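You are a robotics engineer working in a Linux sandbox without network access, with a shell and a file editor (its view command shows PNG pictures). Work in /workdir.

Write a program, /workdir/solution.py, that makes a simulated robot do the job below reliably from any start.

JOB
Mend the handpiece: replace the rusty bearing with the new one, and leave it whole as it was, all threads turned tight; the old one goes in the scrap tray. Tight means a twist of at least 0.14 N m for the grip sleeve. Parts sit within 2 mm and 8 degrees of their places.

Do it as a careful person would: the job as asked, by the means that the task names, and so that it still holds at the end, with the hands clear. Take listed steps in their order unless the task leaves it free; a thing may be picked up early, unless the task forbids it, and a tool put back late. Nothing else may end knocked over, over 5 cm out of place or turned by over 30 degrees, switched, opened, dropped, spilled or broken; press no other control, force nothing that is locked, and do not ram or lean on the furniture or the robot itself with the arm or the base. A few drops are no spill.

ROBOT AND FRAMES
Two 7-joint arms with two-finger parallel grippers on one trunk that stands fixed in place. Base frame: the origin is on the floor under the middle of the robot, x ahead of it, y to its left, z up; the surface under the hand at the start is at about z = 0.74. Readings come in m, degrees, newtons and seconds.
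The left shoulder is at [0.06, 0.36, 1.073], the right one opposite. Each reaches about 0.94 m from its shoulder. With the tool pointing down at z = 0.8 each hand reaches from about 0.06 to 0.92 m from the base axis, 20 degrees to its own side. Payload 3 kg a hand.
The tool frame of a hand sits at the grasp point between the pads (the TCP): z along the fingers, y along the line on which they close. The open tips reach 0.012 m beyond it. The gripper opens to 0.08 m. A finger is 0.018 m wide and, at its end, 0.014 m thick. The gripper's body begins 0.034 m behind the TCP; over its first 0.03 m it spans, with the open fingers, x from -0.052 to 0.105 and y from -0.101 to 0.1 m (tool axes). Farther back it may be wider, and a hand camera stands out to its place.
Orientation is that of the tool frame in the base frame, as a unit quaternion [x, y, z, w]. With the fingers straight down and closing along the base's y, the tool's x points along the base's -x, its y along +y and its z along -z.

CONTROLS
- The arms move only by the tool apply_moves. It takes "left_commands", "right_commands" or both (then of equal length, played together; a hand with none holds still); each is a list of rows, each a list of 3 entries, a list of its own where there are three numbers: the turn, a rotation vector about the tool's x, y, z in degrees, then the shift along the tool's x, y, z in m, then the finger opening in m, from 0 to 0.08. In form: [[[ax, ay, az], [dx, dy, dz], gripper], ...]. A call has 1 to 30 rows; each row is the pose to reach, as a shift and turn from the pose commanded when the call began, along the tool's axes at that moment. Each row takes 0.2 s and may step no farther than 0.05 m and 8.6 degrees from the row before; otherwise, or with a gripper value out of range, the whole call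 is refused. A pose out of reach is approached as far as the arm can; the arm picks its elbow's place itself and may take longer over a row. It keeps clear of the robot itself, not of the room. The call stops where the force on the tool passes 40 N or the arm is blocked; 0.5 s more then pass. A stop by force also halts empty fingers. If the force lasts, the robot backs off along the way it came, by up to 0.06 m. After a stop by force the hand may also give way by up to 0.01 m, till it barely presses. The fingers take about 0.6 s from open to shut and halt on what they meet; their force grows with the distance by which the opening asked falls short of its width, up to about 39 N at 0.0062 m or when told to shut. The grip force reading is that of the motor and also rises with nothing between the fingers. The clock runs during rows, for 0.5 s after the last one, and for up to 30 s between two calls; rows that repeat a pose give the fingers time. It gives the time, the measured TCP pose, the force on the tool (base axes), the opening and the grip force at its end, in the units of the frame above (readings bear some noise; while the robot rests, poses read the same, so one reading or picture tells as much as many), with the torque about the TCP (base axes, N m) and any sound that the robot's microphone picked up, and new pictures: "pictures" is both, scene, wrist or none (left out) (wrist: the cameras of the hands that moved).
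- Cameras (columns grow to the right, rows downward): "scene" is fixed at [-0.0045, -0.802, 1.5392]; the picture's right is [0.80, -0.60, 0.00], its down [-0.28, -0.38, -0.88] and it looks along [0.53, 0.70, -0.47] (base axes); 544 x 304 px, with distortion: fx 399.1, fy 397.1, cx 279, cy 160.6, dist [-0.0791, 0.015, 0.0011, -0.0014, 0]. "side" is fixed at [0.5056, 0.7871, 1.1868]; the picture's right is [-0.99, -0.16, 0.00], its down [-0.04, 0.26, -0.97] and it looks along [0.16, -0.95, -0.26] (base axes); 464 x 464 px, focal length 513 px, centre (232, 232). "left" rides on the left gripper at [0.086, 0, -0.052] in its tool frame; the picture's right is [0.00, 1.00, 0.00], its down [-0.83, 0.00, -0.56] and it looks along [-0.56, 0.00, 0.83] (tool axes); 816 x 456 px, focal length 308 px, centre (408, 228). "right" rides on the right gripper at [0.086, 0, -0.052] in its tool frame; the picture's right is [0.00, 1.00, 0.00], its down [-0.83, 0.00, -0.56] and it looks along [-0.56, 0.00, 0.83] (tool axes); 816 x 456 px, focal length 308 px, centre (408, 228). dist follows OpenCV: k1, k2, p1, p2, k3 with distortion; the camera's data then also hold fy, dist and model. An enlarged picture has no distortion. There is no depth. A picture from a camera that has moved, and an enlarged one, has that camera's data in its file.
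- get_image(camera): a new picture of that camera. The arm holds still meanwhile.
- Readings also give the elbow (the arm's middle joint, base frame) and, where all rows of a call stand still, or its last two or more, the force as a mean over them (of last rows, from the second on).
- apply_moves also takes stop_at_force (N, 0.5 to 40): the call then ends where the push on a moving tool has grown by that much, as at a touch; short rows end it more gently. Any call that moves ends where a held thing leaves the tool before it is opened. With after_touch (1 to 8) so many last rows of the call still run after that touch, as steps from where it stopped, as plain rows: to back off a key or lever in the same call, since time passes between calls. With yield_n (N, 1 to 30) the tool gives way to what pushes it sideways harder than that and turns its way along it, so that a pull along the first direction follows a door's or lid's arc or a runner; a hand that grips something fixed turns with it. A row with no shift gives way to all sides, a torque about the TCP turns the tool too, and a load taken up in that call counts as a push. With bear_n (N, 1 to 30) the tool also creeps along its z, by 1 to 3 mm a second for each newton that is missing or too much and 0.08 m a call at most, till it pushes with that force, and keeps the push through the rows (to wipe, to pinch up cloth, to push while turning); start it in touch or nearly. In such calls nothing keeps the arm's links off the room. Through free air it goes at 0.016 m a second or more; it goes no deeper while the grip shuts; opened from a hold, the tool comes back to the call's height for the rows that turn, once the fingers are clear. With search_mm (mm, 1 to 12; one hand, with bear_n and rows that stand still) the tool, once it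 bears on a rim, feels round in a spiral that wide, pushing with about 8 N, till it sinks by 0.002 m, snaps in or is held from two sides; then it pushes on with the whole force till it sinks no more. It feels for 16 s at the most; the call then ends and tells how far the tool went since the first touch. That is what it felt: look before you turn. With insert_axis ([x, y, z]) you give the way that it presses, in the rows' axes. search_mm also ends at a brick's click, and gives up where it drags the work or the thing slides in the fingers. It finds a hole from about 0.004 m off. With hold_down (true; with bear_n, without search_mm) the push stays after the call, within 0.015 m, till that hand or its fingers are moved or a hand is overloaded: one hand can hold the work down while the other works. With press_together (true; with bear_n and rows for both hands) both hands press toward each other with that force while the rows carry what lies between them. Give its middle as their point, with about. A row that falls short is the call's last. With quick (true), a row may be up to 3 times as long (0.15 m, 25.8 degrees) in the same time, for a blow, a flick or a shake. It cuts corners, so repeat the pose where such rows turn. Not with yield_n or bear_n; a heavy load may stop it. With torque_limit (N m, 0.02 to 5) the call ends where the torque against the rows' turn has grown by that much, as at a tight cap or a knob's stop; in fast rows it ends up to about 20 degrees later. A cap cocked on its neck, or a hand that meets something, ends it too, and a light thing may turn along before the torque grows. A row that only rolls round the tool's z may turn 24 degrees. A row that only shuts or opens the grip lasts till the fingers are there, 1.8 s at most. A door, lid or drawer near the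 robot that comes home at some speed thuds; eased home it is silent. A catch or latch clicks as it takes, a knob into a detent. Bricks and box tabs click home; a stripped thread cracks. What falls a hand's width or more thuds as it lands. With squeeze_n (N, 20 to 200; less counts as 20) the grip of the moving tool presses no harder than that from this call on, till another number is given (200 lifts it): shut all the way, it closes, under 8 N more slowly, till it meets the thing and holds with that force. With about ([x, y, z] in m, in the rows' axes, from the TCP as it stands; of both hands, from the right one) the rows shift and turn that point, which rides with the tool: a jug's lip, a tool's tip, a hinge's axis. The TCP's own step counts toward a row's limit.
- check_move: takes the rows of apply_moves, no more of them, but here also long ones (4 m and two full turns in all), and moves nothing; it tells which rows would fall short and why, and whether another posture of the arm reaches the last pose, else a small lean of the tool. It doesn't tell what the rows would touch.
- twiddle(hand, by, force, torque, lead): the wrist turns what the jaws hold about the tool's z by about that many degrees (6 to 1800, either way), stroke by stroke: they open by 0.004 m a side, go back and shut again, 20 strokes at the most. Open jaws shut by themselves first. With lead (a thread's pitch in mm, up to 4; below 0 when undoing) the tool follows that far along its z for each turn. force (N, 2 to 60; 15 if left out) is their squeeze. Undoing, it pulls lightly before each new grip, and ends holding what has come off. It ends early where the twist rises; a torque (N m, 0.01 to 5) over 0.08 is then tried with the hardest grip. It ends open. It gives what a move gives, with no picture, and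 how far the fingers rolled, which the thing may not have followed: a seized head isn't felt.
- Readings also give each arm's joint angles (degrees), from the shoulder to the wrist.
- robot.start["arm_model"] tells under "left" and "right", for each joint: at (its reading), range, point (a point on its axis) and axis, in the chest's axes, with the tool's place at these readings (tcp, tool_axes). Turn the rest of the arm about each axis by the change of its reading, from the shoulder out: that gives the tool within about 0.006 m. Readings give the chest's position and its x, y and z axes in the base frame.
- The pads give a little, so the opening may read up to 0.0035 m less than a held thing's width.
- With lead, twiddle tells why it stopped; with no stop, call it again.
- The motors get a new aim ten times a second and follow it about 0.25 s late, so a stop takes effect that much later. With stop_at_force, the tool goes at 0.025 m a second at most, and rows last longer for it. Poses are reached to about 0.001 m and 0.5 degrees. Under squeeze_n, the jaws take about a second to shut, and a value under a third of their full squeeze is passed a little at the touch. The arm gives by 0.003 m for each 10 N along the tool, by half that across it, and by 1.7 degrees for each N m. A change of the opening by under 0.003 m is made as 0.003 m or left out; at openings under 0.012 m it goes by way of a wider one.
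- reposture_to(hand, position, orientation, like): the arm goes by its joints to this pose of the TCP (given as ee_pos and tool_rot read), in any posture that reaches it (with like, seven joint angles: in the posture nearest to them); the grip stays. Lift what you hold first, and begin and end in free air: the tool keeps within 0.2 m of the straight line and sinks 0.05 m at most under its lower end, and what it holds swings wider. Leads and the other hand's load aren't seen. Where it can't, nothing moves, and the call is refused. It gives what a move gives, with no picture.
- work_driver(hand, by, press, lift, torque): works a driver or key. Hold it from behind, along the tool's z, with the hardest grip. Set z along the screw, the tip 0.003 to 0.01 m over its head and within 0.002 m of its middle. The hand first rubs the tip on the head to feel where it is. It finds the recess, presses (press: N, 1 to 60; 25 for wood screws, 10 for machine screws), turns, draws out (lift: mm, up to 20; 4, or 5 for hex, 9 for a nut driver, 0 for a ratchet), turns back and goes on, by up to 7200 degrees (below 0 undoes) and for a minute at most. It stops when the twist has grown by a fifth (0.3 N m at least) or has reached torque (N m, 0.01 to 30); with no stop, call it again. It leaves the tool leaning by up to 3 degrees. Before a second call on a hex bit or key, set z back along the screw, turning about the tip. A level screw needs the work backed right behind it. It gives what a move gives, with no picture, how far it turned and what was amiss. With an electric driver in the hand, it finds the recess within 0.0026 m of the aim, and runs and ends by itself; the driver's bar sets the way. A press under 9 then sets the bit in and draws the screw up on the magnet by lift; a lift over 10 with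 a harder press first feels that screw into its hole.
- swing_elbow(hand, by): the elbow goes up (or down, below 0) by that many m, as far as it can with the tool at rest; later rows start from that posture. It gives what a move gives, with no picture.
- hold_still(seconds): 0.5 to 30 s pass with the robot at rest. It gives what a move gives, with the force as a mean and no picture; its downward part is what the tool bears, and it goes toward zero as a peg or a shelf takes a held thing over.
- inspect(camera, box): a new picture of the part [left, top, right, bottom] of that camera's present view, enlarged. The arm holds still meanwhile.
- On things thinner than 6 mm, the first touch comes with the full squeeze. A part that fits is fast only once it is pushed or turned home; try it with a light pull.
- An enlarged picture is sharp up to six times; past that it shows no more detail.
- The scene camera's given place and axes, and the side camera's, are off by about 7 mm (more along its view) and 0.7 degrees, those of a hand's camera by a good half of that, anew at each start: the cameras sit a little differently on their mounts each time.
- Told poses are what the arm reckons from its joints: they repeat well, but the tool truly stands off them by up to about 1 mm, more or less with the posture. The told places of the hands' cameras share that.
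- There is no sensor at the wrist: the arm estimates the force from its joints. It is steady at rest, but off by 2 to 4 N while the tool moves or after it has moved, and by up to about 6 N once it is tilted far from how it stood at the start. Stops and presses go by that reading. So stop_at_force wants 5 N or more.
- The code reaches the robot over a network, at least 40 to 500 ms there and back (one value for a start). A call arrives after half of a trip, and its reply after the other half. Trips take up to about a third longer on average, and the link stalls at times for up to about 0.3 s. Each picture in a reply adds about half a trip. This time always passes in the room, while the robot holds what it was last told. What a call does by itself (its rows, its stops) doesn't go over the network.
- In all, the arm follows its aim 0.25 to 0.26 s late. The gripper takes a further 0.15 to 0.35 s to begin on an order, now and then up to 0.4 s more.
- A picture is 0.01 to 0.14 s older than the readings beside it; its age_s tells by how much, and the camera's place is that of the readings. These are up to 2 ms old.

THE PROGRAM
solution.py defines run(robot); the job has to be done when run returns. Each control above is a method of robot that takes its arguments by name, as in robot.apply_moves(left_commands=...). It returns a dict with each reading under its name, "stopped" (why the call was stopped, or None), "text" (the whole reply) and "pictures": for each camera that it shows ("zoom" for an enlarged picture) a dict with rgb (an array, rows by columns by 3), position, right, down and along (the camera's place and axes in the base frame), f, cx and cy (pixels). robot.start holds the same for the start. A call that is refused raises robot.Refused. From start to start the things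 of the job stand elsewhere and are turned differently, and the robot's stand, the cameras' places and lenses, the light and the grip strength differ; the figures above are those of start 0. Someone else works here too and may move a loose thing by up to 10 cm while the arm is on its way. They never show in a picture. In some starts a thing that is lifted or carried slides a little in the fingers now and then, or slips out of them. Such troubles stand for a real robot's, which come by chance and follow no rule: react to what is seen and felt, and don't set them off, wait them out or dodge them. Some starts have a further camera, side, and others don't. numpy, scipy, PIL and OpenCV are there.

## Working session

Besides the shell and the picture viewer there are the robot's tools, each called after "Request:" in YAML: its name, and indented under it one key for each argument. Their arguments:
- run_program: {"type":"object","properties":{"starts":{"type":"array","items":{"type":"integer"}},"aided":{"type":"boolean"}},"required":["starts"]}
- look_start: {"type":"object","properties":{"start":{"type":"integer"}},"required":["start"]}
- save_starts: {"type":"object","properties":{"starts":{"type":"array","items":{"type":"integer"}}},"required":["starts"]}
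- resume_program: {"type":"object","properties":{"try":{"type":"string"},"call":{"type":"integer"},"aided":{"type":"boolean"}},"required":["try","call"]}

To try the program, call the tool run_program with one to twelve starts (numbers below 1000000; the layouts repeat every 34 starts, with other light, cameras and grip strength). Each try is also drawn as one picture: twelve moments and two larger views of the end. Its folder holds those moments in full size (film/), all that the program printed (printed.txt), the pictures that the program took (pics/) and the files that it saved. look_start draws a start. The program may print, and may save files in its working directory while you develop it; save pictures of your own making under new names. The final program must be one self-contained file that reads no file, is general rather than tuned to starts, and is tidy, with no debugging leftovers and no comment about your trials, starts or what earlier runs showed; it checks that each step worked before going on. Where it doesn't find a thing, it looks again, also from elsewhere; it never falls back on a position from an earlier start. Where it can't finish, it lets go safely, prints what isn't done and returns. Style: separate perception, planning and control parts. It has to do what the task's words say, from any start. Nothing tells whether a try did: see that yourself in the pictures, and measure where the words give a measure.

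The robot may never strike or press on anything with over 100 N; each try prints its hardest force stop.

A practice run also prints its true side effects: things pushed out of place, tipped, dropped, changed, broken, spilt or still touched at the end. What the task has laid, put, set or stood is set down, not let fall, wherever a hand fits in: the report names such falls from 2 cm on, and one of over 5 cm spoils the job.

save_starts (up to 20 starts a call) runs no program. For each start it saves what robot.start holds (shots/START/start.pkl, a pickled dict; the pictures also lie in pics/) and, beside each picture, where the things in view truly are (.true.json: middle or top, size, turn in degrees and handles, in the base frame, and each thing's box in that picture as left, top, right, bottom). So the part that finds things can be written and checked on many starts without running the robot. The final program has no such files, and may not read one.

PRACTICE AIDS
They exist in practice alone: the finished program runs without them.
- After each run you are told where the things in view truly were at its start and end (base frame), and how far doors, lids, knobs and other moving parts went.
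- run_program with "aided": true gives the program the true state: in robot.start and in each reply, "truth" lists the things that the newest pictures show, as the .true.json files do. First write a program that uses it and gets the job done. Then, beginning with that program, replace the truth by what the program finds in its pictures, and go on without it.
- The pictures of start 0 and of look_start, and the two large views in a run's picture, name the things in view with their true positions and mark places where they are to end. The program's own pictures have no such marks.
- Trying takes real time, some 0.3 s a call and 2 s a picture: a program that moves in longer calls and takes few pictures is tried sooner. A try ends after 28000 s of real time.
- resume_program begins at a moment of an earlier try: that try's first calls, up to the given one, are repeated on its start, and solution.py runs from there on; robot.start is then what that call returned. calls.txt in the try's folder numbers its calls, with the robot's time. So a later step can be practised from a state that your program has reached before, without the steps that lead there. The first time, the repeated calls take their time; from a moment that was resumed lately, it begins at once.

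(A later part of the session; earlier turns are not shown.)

```bash
cd /workdir/dev; cat src/28_locate.py src/40_plan.py
```

```text
# ======================================================================================
# Perception: finding the parts
# ======================================================================================

def measure_mount(picture, opening):
    """How a hand's camera sits off its told place, judged by the fingers, and how well they were seen."""
    view = View(picture)
    offsets = lattice(span(0.008, 0.0007), span(0.008, 0.0007), span(0.012, 0.001)) @ view.told.R.T
    fit = locate_shape(finger_shape(opening), view, [view.tool], offsets, 0.0007, [0.003] * 3, [0.2] * 3)
    return CAMERA_MOUNT.inverse() @ fit.pose.inverse() @ view.told, fit.support


def locate_resting(part, view, guess, reach):
    """A part that rests as a guessed pose has it, within some reach of that place."""
    shape, turn_sd = part.shape, [0, 0, 0]
    if not guess.is_upright:
        turn_sd = [3, 3, 5]
    elif part is BUR:
        shape, turn_sd = SUNK_BUR, [3, 3, 0]
    step = max(0.4 * MM, reach / 30)
    offsets = lattice(span(reach, step), span(reach, step), [0])
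    return locate_shape(shape, view, [guess], offsets, step, [0.003, 0.003, 0.0002], turn_sd)


def likely_poses(part, view, place, reach):
    """The best fit of a part lying on its side near a point of a surface and, if it can stand, of it standing."""
    angles = np.linspace(0, 360, max(18, int(part.shape.length / 0.0008)), endpoint=False)
    step = reach / 20
    offsets = lattice(span(reach, step), span(reach, step), [0])
    lying = locate_shape(part.shape, view, [part.shape.lying(place, angle) for angle in angles], offsets, step,
                         [0.003, 0.003, 0.0003], [3, 3, 6], keep=10)
    return [lying] if part is BUR else [lying, locate_resting(part, view, Pose(place), reach)]


def has_right_seal(part, view, pose):
    """The new bearing differs from the rusty one only in its blue seal."""
    if part.shape is not NEW_BEARING.shape:
        return True
    tints = tint_of(view.colours(pose.place(SEAL_POINTS))) - view.table_tint
    return (is_blue(*tints.T).sum() > len(tints) / 3) == (part is NEW_BEARING)


def locate_on_axis(part, view, axis, lowest, highest):
    """A part that sits on the spindle with its foot between two heights."""
    offsets = lattice(span(0.0004, 0.0004), span(0.0004, 0.0004), np.arange(0, highest - lowest, 0.0004))
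    return locate_shape(SUNK_BUR if part is BUR else part.shape, view, [Pose(at_height(axis, lowest))], offsets, 0.0004,
                        [0.0001, 0.0001, 0.003], [2, 2, 0])


@dataclass(frozen=True)
class Hold:
    """How a part sits in the fingers: its foot in the tool frame, and the hand's tilt that sets it upright."""
    part: Part
    foot: np.ndarray
    tilt: float

    @staticmethod
    def of(part, tool, pose):
        held = tool.inverse() @ pose
        tilt = float(np.degrees(np.arctan2(held.axis[0], -held.axis[2])))
        if part.reversible and abs(tilt) > 90:
            return Hold(part, held.place(part.shape.length * UP), wrapped(tilt + 180))
        return Hold(part, held.p, tilt)

    @property
    def pose(self):
        return Pose(self.foot, turned([0, -self.tilt, 0]) @ np.diag([1.0, -1, -1]))

    @property
    def is_sound(self):
        """Whether the part can be fitted to the handpiece with this hold."""
        if self.part is BUR:
            return -65 < self.tilt < 50
        return abs(self.tilt) < 17 and -self.foot @ self.pose.axis < self.part.grip + 0.003


def locate_in_fingers(view, expected, freely=False):
    """Fit a held part, which may have shifted a little or, `freely`, a lot.  Returns the hold and its support."""
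    part, tool = expected.part, view.tool
    shape, pose = HELD_SPRING if part is SPRING else part.shape, tool @ expected.pose
    frame = np.column_stack([np.cross(tool.R[:, 1], pose.axis), tool.R[:, 1], pose.axis])
    fine = span(0.0004, 0.0004)
    if freely:
        pad = tool.place([0, 0, 0.006])
        guesses = [pose.swung(turned(tool.R[:, 1] * turn), pad) for turn in span(48, 4 if part in (BUR, SLEEVE) else 8)]
        offsets = lattice(span(0.004, 0.0005), [0], np.arange(-0.006 - 0.45 * shape.length, 0.005, 0.0005)) @ frame.T
        fit = locate_shape(shape, view, guesses, offsets, 0.0005, [0.001, 0.0003, 0.001], [0.5, 3, 0], frame, 12)
    else:
        offsets = lattice([0], fine, span(0.0016, 0.0004)) @ frame.T
        fit = locate_shape(shape, view, [pose], offsets, 0.0004, [0.0002, 0.0003, 0.001], [0.5, 1.5, 0], frame)
    return Hold.of(part, tool, fit.pose), fit.support


def locate_holes(view, block):
    """Pose of the block, made exact by the rims of its holes."""
    guesses = [block.swung(turned(UP * turn), block.p) for turn in (-6, -3, 0, 3, 6)]
    offsets = lattice(span(0.007, 0.0005), span(0.007, 0.0005), [0])
    return locate_shape(HOLES, view, guesses, offsets, 0.0005, [0.002, 0.002, 0], [0, 0, 3])


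# ======================================================================================
# Planning
# ======================================================================================

LOOKING_Z = 0.965
AMPLE_CLEARANCE = 0.015
LEAST_CLEARANCE = 0.002
TILTS = (0, 8, -8, 15, -15, 22, -22, 28, 34)
TILT_RANGE = (-25, 45)      # beyond this the camera or the back of the hand meets the table
RIGHTING_LEAN = 24          # a part let go with no more lean than this comes to stand


@dataclass(frozen=True)
class Stance:
    """A pose of the tool: the heading of its camera side, and the tilt of the fingers toward that side."""
    p: np.ndarray
    azimuth: float
    tilt: float = 0.0

    @cached_property
    def pose(self):
        return Pose(self.p, turned(UP * self.azimuth) @ np.diag([1.0, -1, -1]) @ turned([0, self.tilt, 0]))

    def at_height(self, z):
        return replace(self, p=at_height(self.p, z))

    def raised(self, height):
        return self.at_height(self.p[2] + height)

    def bringing(self, tool_point, place):
        """The same orientation, with a point that rides on the tool brought to a place."""
        return replace(self, p=place - self.pose.R @ tool_point)

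    def swung(self, angle, axis):
        return Stance(axis + turned(UP * angle) @ (self.p - axis), self.azimuth + angle, self.tilt)

    def toward(self, other, share):
        return Stance(self.p + share * (other.p - self.p), self.azimuth + share * (other.azimuth - self.azimuth),
                      self.tilt + share * (other.tilt - self.tilt))

    def turn_to(self, other):
        return float(np.hypot(other.azimuth - self.azimuth, other.tilt - self.tilt))


def steps_through(stances, shift, turn=7.5):
    """Evenly paced stances that lead from the first one through the others, no step longer than a shift or a turn."""
    steps = []
    for start, end in zip(stances, stances[1:]):
        count = int(np.ceil(max(norm(end.p - start.p) / shift, start.turn_to(end) / turn, 1)))
        steps += [start.toward(end, step / count) for step in range(1, count + 1)]
    return steps


def hand_boxes(opening):
    """Lower and upper corners, in the tool frame, of the fingertips, fingers, palm, its back, and the camera."""
    tips, fingers = opening / 2 + 0.0145, opening / 2 + 0.028
    return np.array([[(-0.009, -tips, -0.006), (0.009, tips, 0.012)],
                     [(-0.010, -fingers, -0.034), (0.010, fingers, -0.006)],
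                     [(-0.022, -0.104, -0.125), (0.033, 0.104, -0.034)],
                     [(-0.054, -0.025, -0.085), (-0.022, 0.025, -0.044)],
                     [(0.033, -0.028, -0.105), (0.114, 0.028, -0.048)]])


def body_bottom(stance):
    """The height of the lowest point of the hand, leaving out the fingers."""
    return min(stance.pose.place(lattice(*box.T))[:, 2].min() for box in hand_boxes(0)[2:])


def tip_edge(tilt):
    """The lowest edge of the fingertips, in the tool frame."""
    return np.array([-0.009 * np.clip(tilt / 5, -1, 1), 0, 0.012])


def above_surface(stance, z):
    """The stance, raised as far as its fingertips need to stay over a height."""
    return stance.raised(max(0.0, z - stance.pose.place(tip_edge(stance.tilt))[2]))


def underside(stance, hold):
    """The height of the lowest point of the hand, or of a part that has slid in it as far as it can."""
    return min(body_bottom(stance), stance.p[2] - 0.015 - (hold.part.shape.length if hold else 0))


def passing(stance, hold):
    """The stance, raised till the hand and what it holds can pass over the handpiece."""
    return stance.raised(max(0.0, HANDPIECE_TOP + 0.015 - underside(stance, None), CONE_TOP + 0.006 - underside(stance, hold)))


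def hovering(stance, hold):
    """The stance, raised till the hand and what it holds are over any part that stands on the table."""
    return stance.raised(max(0.0, TABLE_Z + SLEEVE.shape.length + 0.005 - underside(stance, hold)))


def is_close(start, goal):
    return norm((goal.p - start.p)[:2]) < 0.008 and start.turn_to(goal) < 8


def route(start, goal, hold):
    """Waypoints up from one stance and across to above another.  Long turns are made with the hand upright."""
    if is_close(start, goal):
        return [stance.at_height(max(start.p[2], goal.p[2])) for stance in (start, goal)]
    lowest = max(passing(stance.at_height(TABLE_Z), hold).p[2] for stance in (start, goal))
    first, last = start.at_height(max(lowest, start.p[2], goal.p[2])), goal.at_height(max(lowest, goal.p[2]))
    if abs(last.azimuth - first.azimuth) < 30 or max(abs(first.tilt), abs(last.tilt)) < 20:
        return [first, last]
    return [first, Stance(first.toward(last, abs(first.tilt) / 150).p, first.azimuth),
            Stance(last.toward(first, abs(last.tilt) / 150).p, last.azimuth), last]


class Limb:
    """What an arm can reach, and where its links then are."""
    UPPER_ARM, FOREARM, STRETCH = 0.327, 0.393, 0.708

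    def __init__(self, side, start):
        model = start['arm_model'][side]
        self.shoulder = np.array(start['chest position']) + np.array(model['point'][1]) @ np.array(start['chest axes'])
        self.sign = 1 if side == 'left' else -1
        self.roll_range = model['range'][6]
        self.missed = []        # stances that the arm has failed to get to

    def azimuth_at(self, point, roll):
        """The hand's azimuth over a point, for an angle of the arm's last joint."""
        return heading(point - self.shoulder) + 180 + self.sign * roll

    def roll_for(self, point, azimuth):
        middle = np.mean(self.roll_range)
        return middle + self.sign * wrapped(azimuth - self.azimuth_at(point, middle))

    def azimuth_range(self, point, spare=0.0):
        low, high = self.roll_range
        return sorted(self.azimuth_at(point, roll) for roll in (low + 14 + spare, high - 14 - spare))

    def azimuths(self, point, liked, spare=0.0):
        """Azimuths that the hand can take over a point, the nearest to a liked one first."""
        low, high = self.azimuth_range(point, spare)
        return sorted(np.arange(low, high + 1, 10), key=lambda azimuth: abs(azimuth - liked))

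    def nearest_over(self, place, farthest, z):
        outward = at_height(place - self.shoulder, 0)
        return at_height(self.shoulder + unit(outward) * np.clip(norm(outward), 0.35, farthest), z)

    def wrist(self, pose):
        flange = pose.p - 0.207 * pose.axis
        outward = flange - self.shoulder
        return flange - 0.088 * unit(outward - pose.axis * (outward @ pose.axis))

    def reaches(self, stance):
        if any(norm((stance.p - other.p)[:2]) < 0.015 and stance.turn_to(other) < 15 for other in self.missed):
            return False
        return norm(self.wrist(stance.pose) - self.shoulder) < self.STRETCH

    def links(self, pose):
        """Middles of spheres that cover the wrist and the forearm, with the elbow up."""
        wrist = self.wrist(pose)
        inward, distance = unit(self.shoulder - wrist), norm(self.shoulder - wrist)
        along = (self.FOREARM ** 2 - self.UPPER_ARM ** 2 + distance ** 2) / (2 * distance)
        rise = np.sqrt(max(self.FOREARM ** 2 - along ** 2, 0))
        forearm = along * inward + rise * unit(UP - inward * inward[2])
        return np.vstack([pose.p - np.outer([0.16, 0.22], pose.axis), wrist + np.outer(np.linspace(0, 1, 7), forearm)])

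    def clearance(self, stance, opening, obstacles):
        """The least distance from the hand and forearm to a cloud of points; below zero if the stance is not to be had."""
        if not self.reaches(stance) or body_bottom(stance) < TABLE_Z + 0.004:
            return -1.0
        boxes = hand_boxes(opening)
        beyond = abs(stance.pose.local(obstacles)[:, None] - boxes.mean(1)) - (boxes[:, 1] - boxes[:, 0]) / 2
        to_hand = (np.linalg.norm(np.maximum(beyond, 0), axis=2) + np.minimum(beyond.max(2), 0)).min()
        return min(to_hand, np.linalg.norm(obstacles[:, None] - self.links(stance.pose), axis=2).min() - 0.078)


def box_points(pose, size, hollow=False):
    length, width, height = size
    points = lattice(np.linspace(-length / 2, length / 2, 13), np.linspace(-width / 2, width / 2, 11),
                     np.linspace(height, 0, int(height / 0.02) + 2))
    on_rim = (abs(points[:, :2]) > np.array([length, width]) / 2 - MM).any(1)
    return pose.place(points[on_rim] if hollow else points)


def column_points(pose, radius, length):
    ring = np.array([radius * towards(angle) for angle in range(0, 360, 45)])
    return pose.place((ring[:, None] + np.outer(np.linspace(0, length, int(length / 0.012) + 2), UP)).reshape(-1, 3))


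def part_points(part, pose):
    return column_points(pose, part.shape.radius, part.shape.length)


def stray_points(patch):
    return box_points(patch.pose, (patch.length, patch.width, np.clip(patch.length, 0.02, 0.055)), hollow=True)


@dataclass
class Bench:
    """What is known of the things on the table."""
    plate: Pose
    card: Pose
    tray: Pose
    block: Pose
    floor_plan: TopView
    loose: dict = field(default_factory=dict)       # the pose of each part that rests off the handpiece

    def bodies(self, without=None, handpiece=True):
        """A cloud of points for each known thing."""
        clouds = [box_points(self.plate, PLATE_SIZE), box_points(self.plate, CLAMP_SIZE, hollow=True),
                  box_points(self.tray, TRAY_SIZE, hollow=True), box_points(self.block, BLOCK_SIZE)]
        if handpiece:
            clouds.append(column_points(self.plate, SLEEVE.shape.radius, HANDPIECE_TOP - TABLE_Z))
        if self.card is not None:
            sheet = lattice([0], span(CARD_SIZE[0] / 2 + 0.006, 0.018), np.linspace(0, CARD_SIZE[2], 20))
            clouds.append(self.card.place(sheet + np.outer(sheet[:, 2], [np.tan(np.radians(CARD_LEAN)), 0, 0])))
        return clouds + [part_points(part, pose) for part, pose in self.loose.items() if part is not without]

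    def obstacles(self, without=None, handpiece=True, strays=(), floor=TABLE_Z):
        """All points that stand higher than the surface on which the hand is to work."""
        points = np.vstack(self.bodies(without, handpiece) + [stray_points(patch) for patch in strays])
        return points[points[:, 2] > floor + 0.0015]

    def surfaces(self):
        """Pose, size and height of what a part may come to rest on, besides the table."""
        return [(self.plate, PLATE_SIZE, TABLE_Z + PLATE_SIZE[2]), (self.tray, TRAY_SIZE, TRAY_FLOOR),
                (self.block, BLOCK_SIZE, TABLE_Z + BLOCK_SIZE[2])]

    def surface_under(self, place):
        for pose, size, z in self.surfaces():
            if (abs(pose.local(place))[:2] < np.array(size[:2]) / 2).all():
                return at_height(place, z)
        return at_height(place, TABLE_Z)

    def bur_in_block(self):
        return Pose(self.block.place(HOLE_PLACES[1]) - HOLE_DEPTH * UP)

    def in_tray(self, part):
        return part in self.loose and self.surface_under(self.loose[part].place(part.shape.middle))[2] == TRAY_FLOOR

    def nooks(self, near):
        """Places on the fixture's plate, in the tray and on the block, the nearest first."""
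        places = [at_height(place, z) for pose, (length, width, _), z in self.surfaces()
                  for place in pose.place(lattice(np.linspace(-0.4, 0.4, 4) * length, span(0.4, 0.4) * width, [0]))]
        return sorted((place for place in places if norm((place - self.plate.p)[:2]) > 0.025),
                      key=lambda place: norm(place - near))

    def free_spots(self, part, strays):
        """Bare places for a part that leave room to work at the other things, the nearest to the fixture first."""
        plan = self.floor_plan
        bare = cv2.erode(plan.table.astype(np.uint8), plan.disc(0.035))[::5, ::5] > 0
        spots = plan.points[::5, ::5][bare]
        room = 0.045 + 1.5 * part.shape.length
        keep_off = [(self.plate.p, 0.09), (self.tray.p, room + 0.05), (self.block.p, room + 0.02)]
        keep_off += [(pose.place(other.shape.middle), 0.05 if pose.is_upright and other is not NEW_BEARING else room)
                     for other, pose in self.loose.items() if other is not part]
        keep_off += [(patch.pose.p, 0.045 + patch.length / 2) for patch in strays]
        for place, distance in keep_off:
            spots = spots[np.linalg.norm((spots - place)[:, :2], axis=1) > distance]
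        return spots[np.linalg.norm(spots - self.plate.p, axis=1).argsort()]


def rank_stances(limb, candidates, opening, obstacles, least=LEAST_CLEARANCE, sweep=lambda stance: [stance]):
    """The candidates with ample room in their order, then the tighter ones by their room.

    `sweep` gives the stances that the hand will pass through when it works from a candidate.
    """
    tight = []
    for stance in candidates:
        room = min(limb.clearance(passed, opening, obstacles) for passed in sweep(stance))
        if room >= AMPLE_CLEARANCE:
            yield stance
        elif room >= least:
            tight.append((round(-room / (2 * MM)), len(tight), stance))
    yield from (stance for *_, stance in sorted(tight))


def stances_over(limb, place, tilts, liked_roll=0.0, spare_roll=0.0):
    """Stances with the TCP at a place: by the order of the tilts, then by nearness to a roll of the wrist."""
    azimuths = limb.azimuths(place, limb.azimuth_at(place, liked_roll), spare_roll)
    return [Stance(place, azimuth, tilt) for tilt in tilts for azimuth in azimuths]


def grasping(part, pose, azimuth, tilt):
    """The stance of a given orientation in which the fingers take a resting part."""
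    surface = part.shape.lowest(pose)
    if pose.is_upright:
        return above_surface(Stance(pose.place(part.grip * UP), azimuth, tilt), surface + 0.001)
    waist = pose.place(part.waist * UP)
    return Stance(waist, azimuth, tilt).bringing(tip_edge(tilt), at_height(waist, max(waist[2] - 0.007, surface + 0.0003)))


def lean_left(hold):
    """How far a held part still leans when the hand, down at the table, has stood it up as far as it can."""
    return abs(hold.tilt - np.clip(hold.tilt, *TILT_RANGE))


def grasps(limb, part, pose, liked_roll=0.0, only_good=False):
    """Stances for taking a resting part, the best first.  From a good one it can be fitted or stood up at once."""
    if pose.is_upright:
        return [grasping(part, pose, stance.azimuth, stance.tilt)
                for stance in stances_over(limb, pose.p, [0] if only_good else TILTS, liked_roll)]
    low, high = limb.azimuth_range(pose.p)
    stances = [grasping(part, pose, azimuth, tilt) for tilt in (45, 41, -25, -21, 30, 15, 0, -12)
               for azimuth in heading(pose.axis) + span(720, 180) if low < azimuth < high]
    holds = [Hold.of(part, stance.pose, pose) for stance in stances]
    good = [hold.is_sound if part is BUR else lean_left(hold) <= RIGHTING_LEAN + 1 for hold in holds]
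    order = sorted(range(len(stances)), key=lambda index: (not good[index], lean_left(holds[index])))
    return [stances[index] for index in order if good[index] or not only_good]


def placing(hold, spot, azimuth, tilt):
    """The stance in which the held part touches a surface at a spot, and the pose in which it will rest there."""
    shape, stance = hold.part.shape, Stance(spot, azimuth, tilt)
    stands = abs(tilt - hold.tilt) < 35 and hold.part is not BUR
    stance = stance.bringing(hold.foot if stands else hold.pose.place(shape.middle), spot)
    held = stance.pose @ hold.pose
    stance = above_surface(stance.raised(spot[2] - shape.lowest(held)), spot[2])
    return stance, Pose(spot) if stands else shape.lying(spot, heading(held.axis))


def placing_tilt(hold):
    """The hand's tilt for setting a part down: upright if it will come to stand, else as flat as can be."""
    if hold.part is BUR or lean_left(hold) > RIGHTING_LEAN + 4:
        return float(np.clip(hold.tilt + (90 if hold.tilt < 10 else -90), *TILT_RANGE))
    spot = at_height(UP, TABLE_Z)
    return next(tilt for tilt in np.linspace(min(hold.tilt, TILT_RANGE[1]), 0, 40)
                if body_bottom(placing(hold, spot, 0, tilt)[0]) > TABLE_Z + 0.006)


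def table_landings(bench, limb, taker, hold, liked_roll, strays):
    """Stances for setting a held part down with ample room, each with its spot, from which a taker can take it well."""
    part, tilt, obstacles = hold.part, placing_tilt(hold), bench.obstacles(strays=strays)
    for spot in bench.free_spots(part, strays):
        for azimuth in limb.azimuths(spot, limb.azimuth_at(spot, liked_roll)):
            stance, resting = placing(hold, spot, azimuth, tilt)
            if limb.clearance(stance, part.opening, obstacles) >= AMPLE_CLEARANCE:
                takes = grasps(taker, part, resting, only_good=True)
                if any(rank_stances(taker, takes, part.opening, obstacles, AMPLE_CLEARANCE)):
                    yield stance, spot
                if resting.is_upright:
                    break


def tray_landings(bench, limb, hold, liked_roll):
    """Stances for laying a held part in the tray, each with its spot."""
    obstacles = bench.obstacles(floor=TRAY_FLOOR)
    spots = [at_height(spot, TRAY_FLOOR)
             for spot in bench.tray.place(sorted(lattice(span(0.02, 0.01), span(0.01, 0.01), [0]), key=norm))]
    candidates = (placing(hold, spot, stance.azimuth, tilt)[0]
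                  for tilt in TILTS for spot in spots for stance in stances_over(limb, spot, [tilt], liked_roll))
    for stance in rank_stances(limb, candidates, hold.part.opening, obstacles):
        yield stance, at_height(stance.pose.place(hold.foot), TRAY_FLOOR)
```

```bash
cd /workdir/dev; cat src/50_control.py
```

```text
# ======================================================================================
# Control
# ======================================================================================

class Trouble(Exception):
    """A step did not work."""


class DeadEnd(Trouble):
    """A step did not work, and trying it again will not help."""


class Arm:
    """One arm with its gripper and camera."""
    GIVE = 0.00055      # how far the hand yields upright for each newton

    def __init__(self, robot, side):
        self.robot, self.side = robot, side
        self.limb = Limb(side, robot.start)
        self.first_picture = robot.start['pictures'][side]
        self.read(robot.start)
        self.trust_reading()
        self.opening = min(self.width, 0.08)
        self.hold = None
        self.mount_error, self.mount_support = measure_mount(self.first_picture, self.width)
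        self.table_tint = table_tint(View(self.first_picture, self.mount_error))

    def call(self, control, **arguments):
        try:
            return getattr(self.robot, control)(**arguments)
        except self.robot.Refused as refusal:
            raise Trouble(f'a call for the {self.side} arm was refused: {refusal}') from refusal

    # Readings

    def read(self, reply):
        self.pose = Pose(np.array(reply[f'{self.side}_ee_pos']),
                         Rotation.from_quat(reply[f'{self.side}_tool_rot']).as_matrix())
        self.width = reply[f'{self.side}_width']
        self.roll = reply[f'{self.side}_joint angles'][6]
        self.stopped = reply['stopped']
        self.clicked = any(line.startswith('heard') and 'snap' in line for line in reply['text'].splitlines())
        self.fell_short = 'out of reach' in reply['text']

    def trust_reading(self):
        """Rows count from the pose last commanded, which is not told; take the measured pose for it."""
        self.aim, self.aim_doubt, self.turn_doubt = self.pose, 1.0, 1.0

    @property
    def stance(self):
        by_joint = self.limb.azimuth_at(self.aim.p, self.roll)
        azimuth = by_joint + wrapped(heading(self.aim.R[:, 1]) + 90 - by_joint)
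        tilt = np.degrees(np.arctan2(self.aim.R[2, 0], -self.aim.R[2, 2]))
        return Stance(self.aim.p, azimuth, float(tilt))

    @property
    def lag(self):
        """How far the hand stands above its aim."""
        return self.pose.p[2] - self.aim.p[2]

    @property
    def is_loaded(self):
        return self.hold is not None and self.opening == 0 and self.width > 0.0012

    def is_at(self, stance):
        return norm(self.pose.p - stance.p) < 0.005 and norm(turn_of(self.pose.R.T @ stance.pose.R)) < 3

    # Pictures

    def view_of(self, picture):
        view = View(picture, self.mount_error)
        view.table_tint = self.table_tint
        for block in FINGER_BLOCKS:
            for corners in on_both_fingers(block, self.width):
                view.cover(view.tool.place(corners))
        return view

    def picture(self):
        return self.call('get_image', camera=self.side)['pictures'][self.side]

    def look(self):
        return self.view_of(self.picture())

    def zoom(self, point, size):
        """An enlarged picture that shows a field of the given size round a point."""
        whole = self.first_picture
        frame = np.array(np.shape(whole['rgb'])[1::-1], float)
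        local = (self.pose @ CAMERA_MOUNT).local(point)
        scale = whole['f'] / max(local[2], 0.02)
        half = frame / 2 * np.clip(scale * size / frame[1], 1 / 6, 0.95)
        middle = np.clip(scale * local[:2] + (whole['cx'], whole['cy']), half, frame - half)
        box = [int(round(edge)) for edge in (*(middle - half), *(middle + half))]
        return self.view_of(self.call('inspect', camera=self.side, box=box)['pictures']['zoom'])

    def check_mount(self):
        """Measure the camera's place again, against the present background, unless it is sure already."""
        if self.mount_support < 0.8 and self.opening > 0:
            error, support = measure_mount(self.picture(), self.width)
            if support > self.mount_support:
                self.mount_error, self.mount_support = error, support

    # Motion

    def commands(self, poses):
        steps = [self.aim.inverse() @ pose for pose in poses]
        return {f'{self.side}_commands': [[turn_of(step.R).tolist(), step.p.tolist(), self.opening] for step in steps]}

    def can_reach(self, *stances):
        """Ask the robot whether the hand can travel to the first of the stances and go on through the others."""
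        way = steps_through([self.stance, *route(self.stance, stances[0], self.hold)], 1.0, 80) + list(stances)
        answer = self.call('check_move', **self.commands([stance.pose for stance in way]))['text']
        short = re.findall(r'\d+', answer.partition('fall short')[2].partition('(')[0])
        return all(int(row) < len(way) - len(stances) for row in short)

    def play(self, stances, free=True):
        """Send stances as rows.  After a move through free air the reading mends the reckoned aim."""
        gap = turn_of(self.aim.R.T @ stances[0].pose.R)
        shares = np.linspace(0, 1, int(np.ceil(norm(gap) / 8.3)) + 1)[1:-1]
        poses = [Pose(self.aim.p, self.aim.R @ turned(gap * share)) for share in shares]
        poses += [stance.pose for stance in stances]
        for first in range(0, len(poses), 30):
            start, rows = self.aim, poses[first:first + 30]
            self.read(self.call('apply_moves', **self.commands(rows)))
            if self.stopped or self.fell_short:
                self.trust_reading()
                if self.stopped:
                    raise Trouble(f'the {self.side} hand was stopped: {self.stopped}')
                return
            self.aim = rows[-1]
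            self.aim_doubt += (norm(self.aim.p - start.p) / 0.1) ** 2 * (self.turn_doubt + 0.05) + 0.02
            self.turn_doubt += 0.02
            if free:
                self.aim_doubt /= self.aim_doubt + 1
                self.turn_doubt /= self.turn_doubt + 1
                self.aim = Pose(self.aim.p + self.aim_doubt * (self.pose.p - self.aim.p),
                                self.aim.R @ turned(self.turn_doubt * turn_of(self.aim.R.T @ self.pose.R)))

    def move(self, *stances, speed=0.03, free=True):
        self.play(steps_through([self.stance, *stances], speed), free)

    def rise(self):
        self.move(passing(self.stance, self.hold), speed=0.015)

    def cross_to(self, goal):
        """Go up and across to above a stance."""
        for _ in range(2):
            waypoints = route(self.stance, goal, self.hold)
            self.move(*waypoints)
            if self.is_at(waypoints[-1]):
                return
        self.limb.missed.append(goal)
        raise Trouble(f'the {self.side} hand cannot get over {goal.p.round(3)}')

    def travel(self, goal):
        """Go up, across and down to a stance, slowly at the end.  A stance that it fails to get to is noted."""
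        if not is_close(self.stance, goal):
            self.cross_to(goal)
        if self.aim.p[2] > goal.p[2] + 0.012:
            way = [self.stance, goal.at_height(self.aim.p[2]), goal.raised(0.01)]
            steps = steps_through(way, 0.03) + steps_through([way[-1], goal], 0.004)
        else:
            steps = steps_through([self.stance, *route(self.stance, goal, self.hold), goal], 0.015)
        try:
            self.play(steps)
            if not self.is_at(goal):
                self.move(goal, speed=0.004)
            if not self.is_at(goal):
                raise Trouble(f'the {self.side} hand cannot get to {goal.p.round(3)}')
        except Trouble:
            if self.hold is None:
                self.limb.missed.append(goal)
            raise

    def settle(self, goal, tolerance=0.0003):
        """Come to a stance exactly; small wiggles get the joints over their friction."""
        self.travel(goal)
        for wiggle in range(6):
            error = goal.p - self.pose.p
            if norm(error[:2]) < tolerance and abs(error[2]) < 0.0006:
                return
            self.play([replace(goal, p=goal.p + MM * (towards(137 * wiggle) + 2 * UP)), goal, goal])

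    def set_jaws(self, opening):
        """Open to a width, or shut with the whole force if it is 0."""
        if opening != self.opening:
            self.opening = opening
            self.play([self.stance] * 4, free=False)

    def feel_down(self, stance, force, step=0.0015):
        """Go down in short steps till the hand is at a stance or a catch snaps (True), or it bears with a force."""
        for _ in range(int((self.aim.p[2] - stance.p[2] + force * self.GIVE) / step) + 4):
            if self.pose.p[2] < stance.p[2] + 0.0005:
                return True
            if self.lag > force * self.GIVE:
                break
            self.play([stance.at_height(self.aim.p[2] - step)] * 2, free=False)
            if self.clicked:
                return True
        return False

    def relax(self):
        """Stop pushing or pulling."""
        self.move(self.stance.at_height(self.pose.p[2]), speed=0.004, free=False)

    def wring(self, stance, axis, swing, end_z, pitch):
        """Turn to and fro about the spindle while the aim moves to a height, by `pitch` for each degree turned.

        The turning uses up most of the friction of a tight fit, so the part does not slide in the fingers.
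        """
        quarter = np.linspace(0, swing, int(np.ceil(swing / 8)) + 1)
        angles = np.concatenate([quarter[1:], quarter[-2::-1], -quarter[1:], -quarter[-2::-1]])
        start_z = self.aim.p[2]
        angles = np.tile(angles, 1 + int(abs(end_z - start_z) / (4 * swing * pitch)))
        heights = np.linspace(start_z, end_z, len(angles) + 1)[1:]
        self.play([stance.swung(angle, axis).at_height(z) for angle, z in zip(angles, heights)], free=False)

    def twiddle_until(self, news, **options):
        """Turn the held part on its thread, stroke by stroke.  Returns whether it ended with the awaited news."""
        for _ in range(4):
            self.read(self.call('twiddle', hand=self.side, force=30, **options))
            self.trust_reading()
            self.opening = 0.0 if self.width < self.hold.part.width + 0.001 else min(self.width, 0.08)
            if news in (self.stopped or ''):
                return True
        return False
```

```bash
cd /workdir/dev; sed -n 1,330p src/60_job.py
```

```text
# ======================================================================================
# The job: finding things
# ======================================================================================

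LOOKOUT_SHIFTS = ((0, 0.2, 0), (0, -0.2, 0), (-0.2, 0, 0))
SWING = 40              # how far a bearing is wrung to either side with the fingers upright
RING_SWING = 24         # and with the fingers tilted
RING_TILT = 34.0        # this takes the palm past the end of the spindle


def needed(found, complaint):
    if found is None:
        raise Trouble(complaint)
    return found


class Scout:
    """Moves the cameras about to find out where things are."""

    def __init__(self, robot):
        self.arms = [Arm(robot, side) for side in ('left', 'right')]
        self.worker = self.arm = None       # the arm that works at the handpiece, and the one now in use
        self.bench = self.axis = None
        self.post = None                    # the worker's upright stance over the spindle
        self.liked_roll = 0                 # differs from attempt to attempt, to come at things from other sides
        self.mounted = {part: part.seat for part in STACK}      # the height of each part that is on the handpiece
        self.height_bias = {}               # how much too high each shape looks there

    # Bringing the arms into place

    def retire(self, arm):
        rest = np.array([0.35, 0.45 * arm.limb.sign, 1.2])
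        arm.travel(Stance(rest, arm.limb.azimuth_at(rest, 0)))

    def other(self, arm):
        return self.arms[arm is self.arms[0]]

    def use(self, arm):
        """Make an arm the one in use, with the other out of its way."""
        if arm is not self.arm:
            self.retire(self.other(arm))
            self.arm = arm

    def use_for_looking(self, place):
        """Stay with the arm in use if it holds something or is near enough to a place, else take the nearer one."""
        if self.arm is None or (self.arm.hold is None and norm(self.arm.limb.shoulder - place) > 0.92):
            self.use(min(self.arms, key=lambda arm: norm(arm.limb.shoulder - place)))

    def first_in_reach(self, arm, ranked, sweep=lambda stance: [stance]):
        """The first of some ranked stances that an arm can take, or None."""
        for stance in islice(ranked, 60):
            self.use(arm)
            if arm.can_reach(*sweep(stance)):
                return stance
        return None

    def stance_at_handpiece(self, z, tilt, swing=0):
        """A stance of the worker over the spindle from which it can swing to both sides, or None."""
        def sweep(stance):
            return [stance.swung(angle, self.axis) for angle in sorted({0, -swing, swing}, key=abs)]

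        limb = self.worker.limb
        candidates = stances_over(limb, at_height(self.axis, z), [tilt], self.liked_roll, swing)
        ranked = rank_stances(limb, candidates, SLEEVE.opening, self.bench.obstacles(handpiece=False), sweep=sweep)
        return self.first_in_reach(self.worker, ranked, sweep)

    def look_around(self, place):
        """Pictures from high over a place, or from as near to it as the arm gets."""
        self.use_for_looking(place)
        lookout, views = self.arm.limb.nearest_over(place, 0.68, 1.12), []
        for roll in (90, 0, -90, -180):
            self.arm.travel(Stance(lookout, self.arm.limb.azimuth_at(lookout, roll)))
            self.arm.check_mount()
            views.append(self.arm.look())
        return views

    def hover_to_see(self, place, turn=0):
        """Bring a camera within good sight of a place on the table, with the fixture not in between."""
        self.use_for_looking(place)
        limb, aside = self.arm.limb, (place - self.axis)[:2]
        roll = limb.roll_for(place, heading(aside)) if norm(aside) < 0.09 else self.liked_roll
        candidates = stances_over(limb, limb.nearest_over(place, 0.75, LOOKING_Z), [0], roll + np.copysign(turn, -45 - roll))
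        ranked = rank_stances(limb, candidates, self.arm.opening, self.bench.obstacles())
        self.arm.travel(next(ranked, candidates[0].at_height(1.05)))

    # The larger things

    def seek(self, name, test, size, views, centre):
        """Find a flat thing in the pictures, adding some from other places until it is found."""
        for shift in (None, *LOOKOUT_SHIFTS):
            if shift:
                views += self.look_around(centre + shift)
            pose = find_rectangle(views, centre, 0.5, test, size)
            if pose is not None:
                return pose
        raise Trouble(f'the {name} is nowhere to be seen')

    def survey(self):
        views = [arm.view_of(arm.first_picture) for arm in self.arms]
        plate = self.seek('fixture', is_blue, PLATE_SIZE, views, np.array([0.7, 0, TABLE_Z]))
        self.worker = min(self.arms, key=lambda arm: norm(arm.limb.shoulder - plate.p))
        self.use(self.worker)
        views += self.look_around(plate.p)
        tray = self.seek('tray', is_red, TRAY_SIZE, views, plate.p)
        block = self.seek('bur block', is_wood, BLOCK_SIZE, views, plate.p)
        self.axis = self.find_axis(plate.p)
        self.bench = Bench(Pose(at_height(self.axis, TABLE_Z), plate.R), find_card(views, plate.p), tray, block,
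                           TopView(views, plate.p, 0.36, 3 * MM))
        self.post = needed(self.stance_at_handpiece(LOWEST_TCP_OVER_SPINDLE, 0, SWING + 5),
                           'there is no room for the hand at the handpiece')
        self.search(NEW_BEARING, plate.p, views)

    def find_axis(self, near):
        """Place the spindle by the nose cone, seen from three sides."""
        self.use(self.worker)
        arm, cone, views = self.arm, Pose(at_height(near, CONE.seat)), []
        for roll in (-170, -85, 0):
            arm.travel(Stance(at_height(cone.p, 0.95), arm.limb.azimuth_at(cone.p, roll)))
            view = arm.zoom(cone.place(CONE.shape.middle), 0.065)
            fit = locate_resting(CONE, view, cone, 0.012)
            if fit.support > CONE.sure:
                cone = fit.pose
                views.append(view)
        if len(views) < 2:
            raise Trouble('the handpiece cannot be made out on its fixture')
        return at_height(cone.p + refine_shape(CONE.shape, views, cone, [0.002] * 3, [0, 0, 0]).pose.p, 0) / 2

    def find_tray(self):
        self.hover_to_see(self.bench.tray.p)
        self.bench.tray = self.seek('tray', is_red, TRAY_SIZE, [self.arm.look()], self.bench.tray.p)

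    def find_block(self):
        self.hover_to_see(self.bench.block.p)
        self.bench.block = self.seek('bur block', is_wood, BLOCK_SIZE, [self.arm.look()], self.bench.block.p)

    # The parts

    def sees_on_spindle(self, part, highest, sure):
        """Look for a part from its seat up to a height, from three sides if need be, and note where it is."""
        self.use(self.worker)
        self.arm.set_jaws(part.opening)
        lowest, top = part.seat - 0.003, highest + part.shape.length
        for turn in (0, SWING, -SWING):
            self.arm.travel(self.post.swung(turn, self.axis).at_height(max(top + 0.018, SPINDLE_TOP + 0.013)))
            view = self.arm.zoom(at_height(self.axis, (lowest + top) / 2), part.width + 0.8 * (top - lowest))
            fit = locate_on_axis(part, view, self.axis, lowest, highest)
            if fit.support > sure:
                self.mounted[part] = fit.pose.p[2] - self.height_bias.get(part.shape, 0.0)
                return True
        return False

    def sees_resting(self, part, guess, reach):
        """Look for a part that rests about as guessed, and note where it is."""
        view = self.arm.zoom(guess.place(part.shape.middle), 2 * reach + part.width + part.shape.length)
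        fit = locate_resting(part, view, guess, reach)
        if fit.support > part.sure:
            self.bench.loose[part] = fit.pose
        return fit.support > part.sure

    def strays(self, views, centre, reach):
        """What the pictures show on the table besides the things whose places are known."""
        hold = self.arm.hold
        held = [part_points(hold.part, self.arm.pose @ hold.pose)] if hold else []
        return find_strays(views, self.bench.bodies() + held, centre, reach)

    def places_to_search(self, near, views):
        """Places where a part may be, each with its reach.  More pictures are taken as they are needed."""
        def odd_places(pictures, centre, reach):
            return [(patch.pose.p, 0.006 + min(patch.length / 2, 0.02)) for patch in self.strays(pictures, centre, reach)[:6]]

        if views:
            yield from odd_places(views, near, 0.35)
        self.hover_to_see(near)
        yield from odd_places([self.arm.look()], near, 0.15)
        yield from odd_places(self.look_around(near), near, 0.35)
        yield from ((place, 0.018) for place in self.bench.nooks(near))
        for centre in self.bench.plate.p + LOOKOUT_SHIFTS:
            yield from odd_places(self.look_around(centre), centre, 0.4)

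    def identify(self, part, place, reach):
        """Whether a part is near a place, in any pose; it has to be seen there from two sides."""
        self.hover_to_see(place)
        view = self.arm.zoom(place + part.shape.radius * UP, 2 * reach + part.width + part.shape.length)
        fit = max(likely_poses(part, view, place, reach), key=lambda fit: fit.support)
        middle = fit.pose.place(part.shape.middle)
        taken = any(norm(pose.place(other.shape.middle) - middle) < 0.008 for other, pose in self.bench.loose.items())
        if fit.support < part.sure or taken or not has_right_seal(part, view, fit.pose):
            return False
        self.hover_to_see(middle, turn=70)
        return self.sees_resting(part, fit.pose, 0.003)

    def search(self, part, near, views=()):
        near = at_height(near, TABLE_Z)
        if not any(self.identify(part, place, reach) for place, reach in self.places_to_search(near, views)):
            raise DeadEnd(f'the {part.name} is nowhere to be seen')

    def find(self, part, near):
        """Find out where a part is that was last known near a place."""
        at_handpiece = self.mounted.pop(part, None) or norm((near - self.axis)[:2]) < 0.03
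        self.bench.loose.pop(part, None)
        if at_handpiece and self.sees_on_spindle(part, max(part.mouth, SPINDLE_TOP) + 0.002, part.sure):
            return
        if part is BUR:
            self.find_block()
            if self.sees_resting(BUR, self.bench.bur_in_block(), 0.006):
                return
        self.search(part, near)

    def check_hold(self):
        """See how the part now sits in the fingers."""
        arm, part = self.arm, self.arm.hold.part
        if not arm.is_loaded:
            raise Trouble(f'the {part.name} is no longer in the fingers')
        middle, size = (arm.pose @ arm.hold.pose).place(part.shape.middle), 0.008 + part.width + part.shape.length
        found, support = locate_in_fingers(arm.zoom(middle, size), arm.hold)
        if support < part.sure + 0.17:
            shifted, better = locate_in_fingers(arm.zoom(middle - 0.2 * size * UP, 1.4 * size), arm.hold, freely=True)
            if better > support + 0.06:
                found, support = shifted, better
        if support < 0.35:
            raise Trouble(f'the {part.name} cannot be made out in the fingers')
        arm.hold = found
        return found


# ======================================================================================
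# The job: taking and putting
# ======================================================================================

class Handler(Scout):
    """Takes parts from the table, and puts them there, in the tray or in the bur block."""

    def grip(self, part, stance, pose):
        arm = self.arm
        arm.set_jaws(part.opening)
        arm.settle(stance, 0.0005)
        arm.set_jaws(0.0)
        if not -0.0045 < arm.width - part.width < 0.001:
            arm.set_jaws(max(part.opening, arm.width + 0.004))
            raise Trouble(f'the fingers did not close on the {part.name}')
        hold = Hold.of(part, stance.pose, pose)
        arm.hold = replace(hold, foot=hold.foot * (1, 0, 1))

    def let_go(self):
        arm = self.arm
        arm.relax()
        opening, arm.hold = arm.hold.part.opening, None
        arm.set_jaws(opening)

    def carrying_to(self, azimuth, foot):
        """The stance in which the held part stands upright with its foot at a place."""
        hold = self.arm.hold
        return Stance(foot, azimuth, hold.tilt).bringing(hold.foot, foot)

    def glance(self, place):
        """What has come to be near a place since the table was surveyed."""
        return self.strays([self.arm.look()], at_height(place, TABLE_Z), 0.13)

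    def choose_grasp(self, part, arms, strays=()):
        """The best stance for taking a resting part, or None.  Its arm is then the one in use."""
        pose = self.bench.loose[part]
        obstacles = self.bench.obstacles(part, strays=strays, floor=part.shape.lowest(pose))
        for least, arm, only_good in product((0.005, LEAST_CLEARANCE), arms, (True, False)):
            candidates = grasps(arm.limb, part, pose, self.liked_roll, only_good)
            stance = self.first_in_reach(arm, rank_stances(arm.limb, candidates, part.opening, obstacles, least))
            if stance:
                return stance
        return None

    def pick_up(self, part, arm):
        """Take a resting part with an arm or, if that cannot get at it, with the other."""
        stance = needed(self.choose_grasp(part, (arm, self.other(arm))), f'the {part.name} cannot be got at')
        arm, pose = self.arm, self.bench.loose[part]
        arm.set_jaws(part.opening)
        arm.travel(hovering(stance, None))
        strays = self.glance(stance.p)
        stance = (strays and self.choose_grasp(part, [arm], strays)) or stance
        arm.travel(above_surface(stance, part_points(part, pose)[:, 2].max() + 0.018))
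        if not self.sees_resting(part, pose, 0.006):
            raise Trouble(f'the {part.name} is not where it was seen')
        seen = self.bench.loose[part]
        turn = 0 if seen.is_upright else wrapped(heading(seen.axis) - heading(pose.axis))
        self.grip(part, grasping(part, seen, stance.azimuth + turn, stance.tilt), seen)
        del self.bench.loose[part]
        arm.move(arm.stance.raised(0.025), speed=0.005 if part is BUR else 0.01)
        self.check_hold()

    def choose_landing(self, landings):
        """The first of some stances, each with its spot, that the arm in use can take, or None."""
        return next((landing for landing in islice(landings, 60) if self.arm.can_reach(landing[0])), None)

    def spot_on_table(self, taker, strays=()):
        return self.choose_landing(table_landings(self.bench, self.arm.limb, taker.limb, self.arm.hold,
                                                  self.liked_roll, strays))

    def land(self, stance, spot):
        """Lower the held part onto a spot by feel, let go, and see that it rests there."""
        arm, part = self.arm, self.arm.hold.part
        stance, resting = placing(arm.hold, spot, stance.azimuth, stance.tilt)
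        arm.travel(stance.raised(0.004))
        arm.feel_down(stance.raised(-0.0015), 3)
        self.let_go()
        self.bench.loose[part] = resting
        arm.move(above_surface(stance, part_points(part, resting)[:, 2].max() + 0.018), speed=0.01)
        if not self.sees_resting(part, resting, 0.006):
            raise Trouble(f'the {part.name} does not rest where it was put')

    def set_down(self, taker):
        """Put the held part on a bare spot, standing if it can be, where an arm can take it well."""
        arm, strays = self.arm, []
        for _ in range(3):
            stance, spot = needed(self.spot_on_table(taker, strays) or self.spot_on_table(taker),
                                  f'there is no room to set the {arm.hold.part.name} down')
            arm.travel(hovering(stance, arm.hold))
            tilt, seen = placing_tilt(self.check_hold()), self.glance(spot)
            strays += seen
            in_the_way = seen and arm.limb.clearance(stance, arm.hold.part.opening,
                                                     self.bench.obstacles(strays=seen)) < AMPLE_CLEARANCE
            if abs(tilt - stance.tilt) < 4 and not in_the_way:
                break
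        self.land(stance, spot)

    def lay_in_tray(self):
        """Lay the held part in the tray.  Returns False if the arm in use cannot get there."""
        self.find_tray()
        landing = self.choose_landing(tray_landings(self.bench, self.arm.limb, self.arm.hold, self.liked_roll))
        if landing:
            self.arm.travel(hovering(landing[0], self.arm.hold))
```

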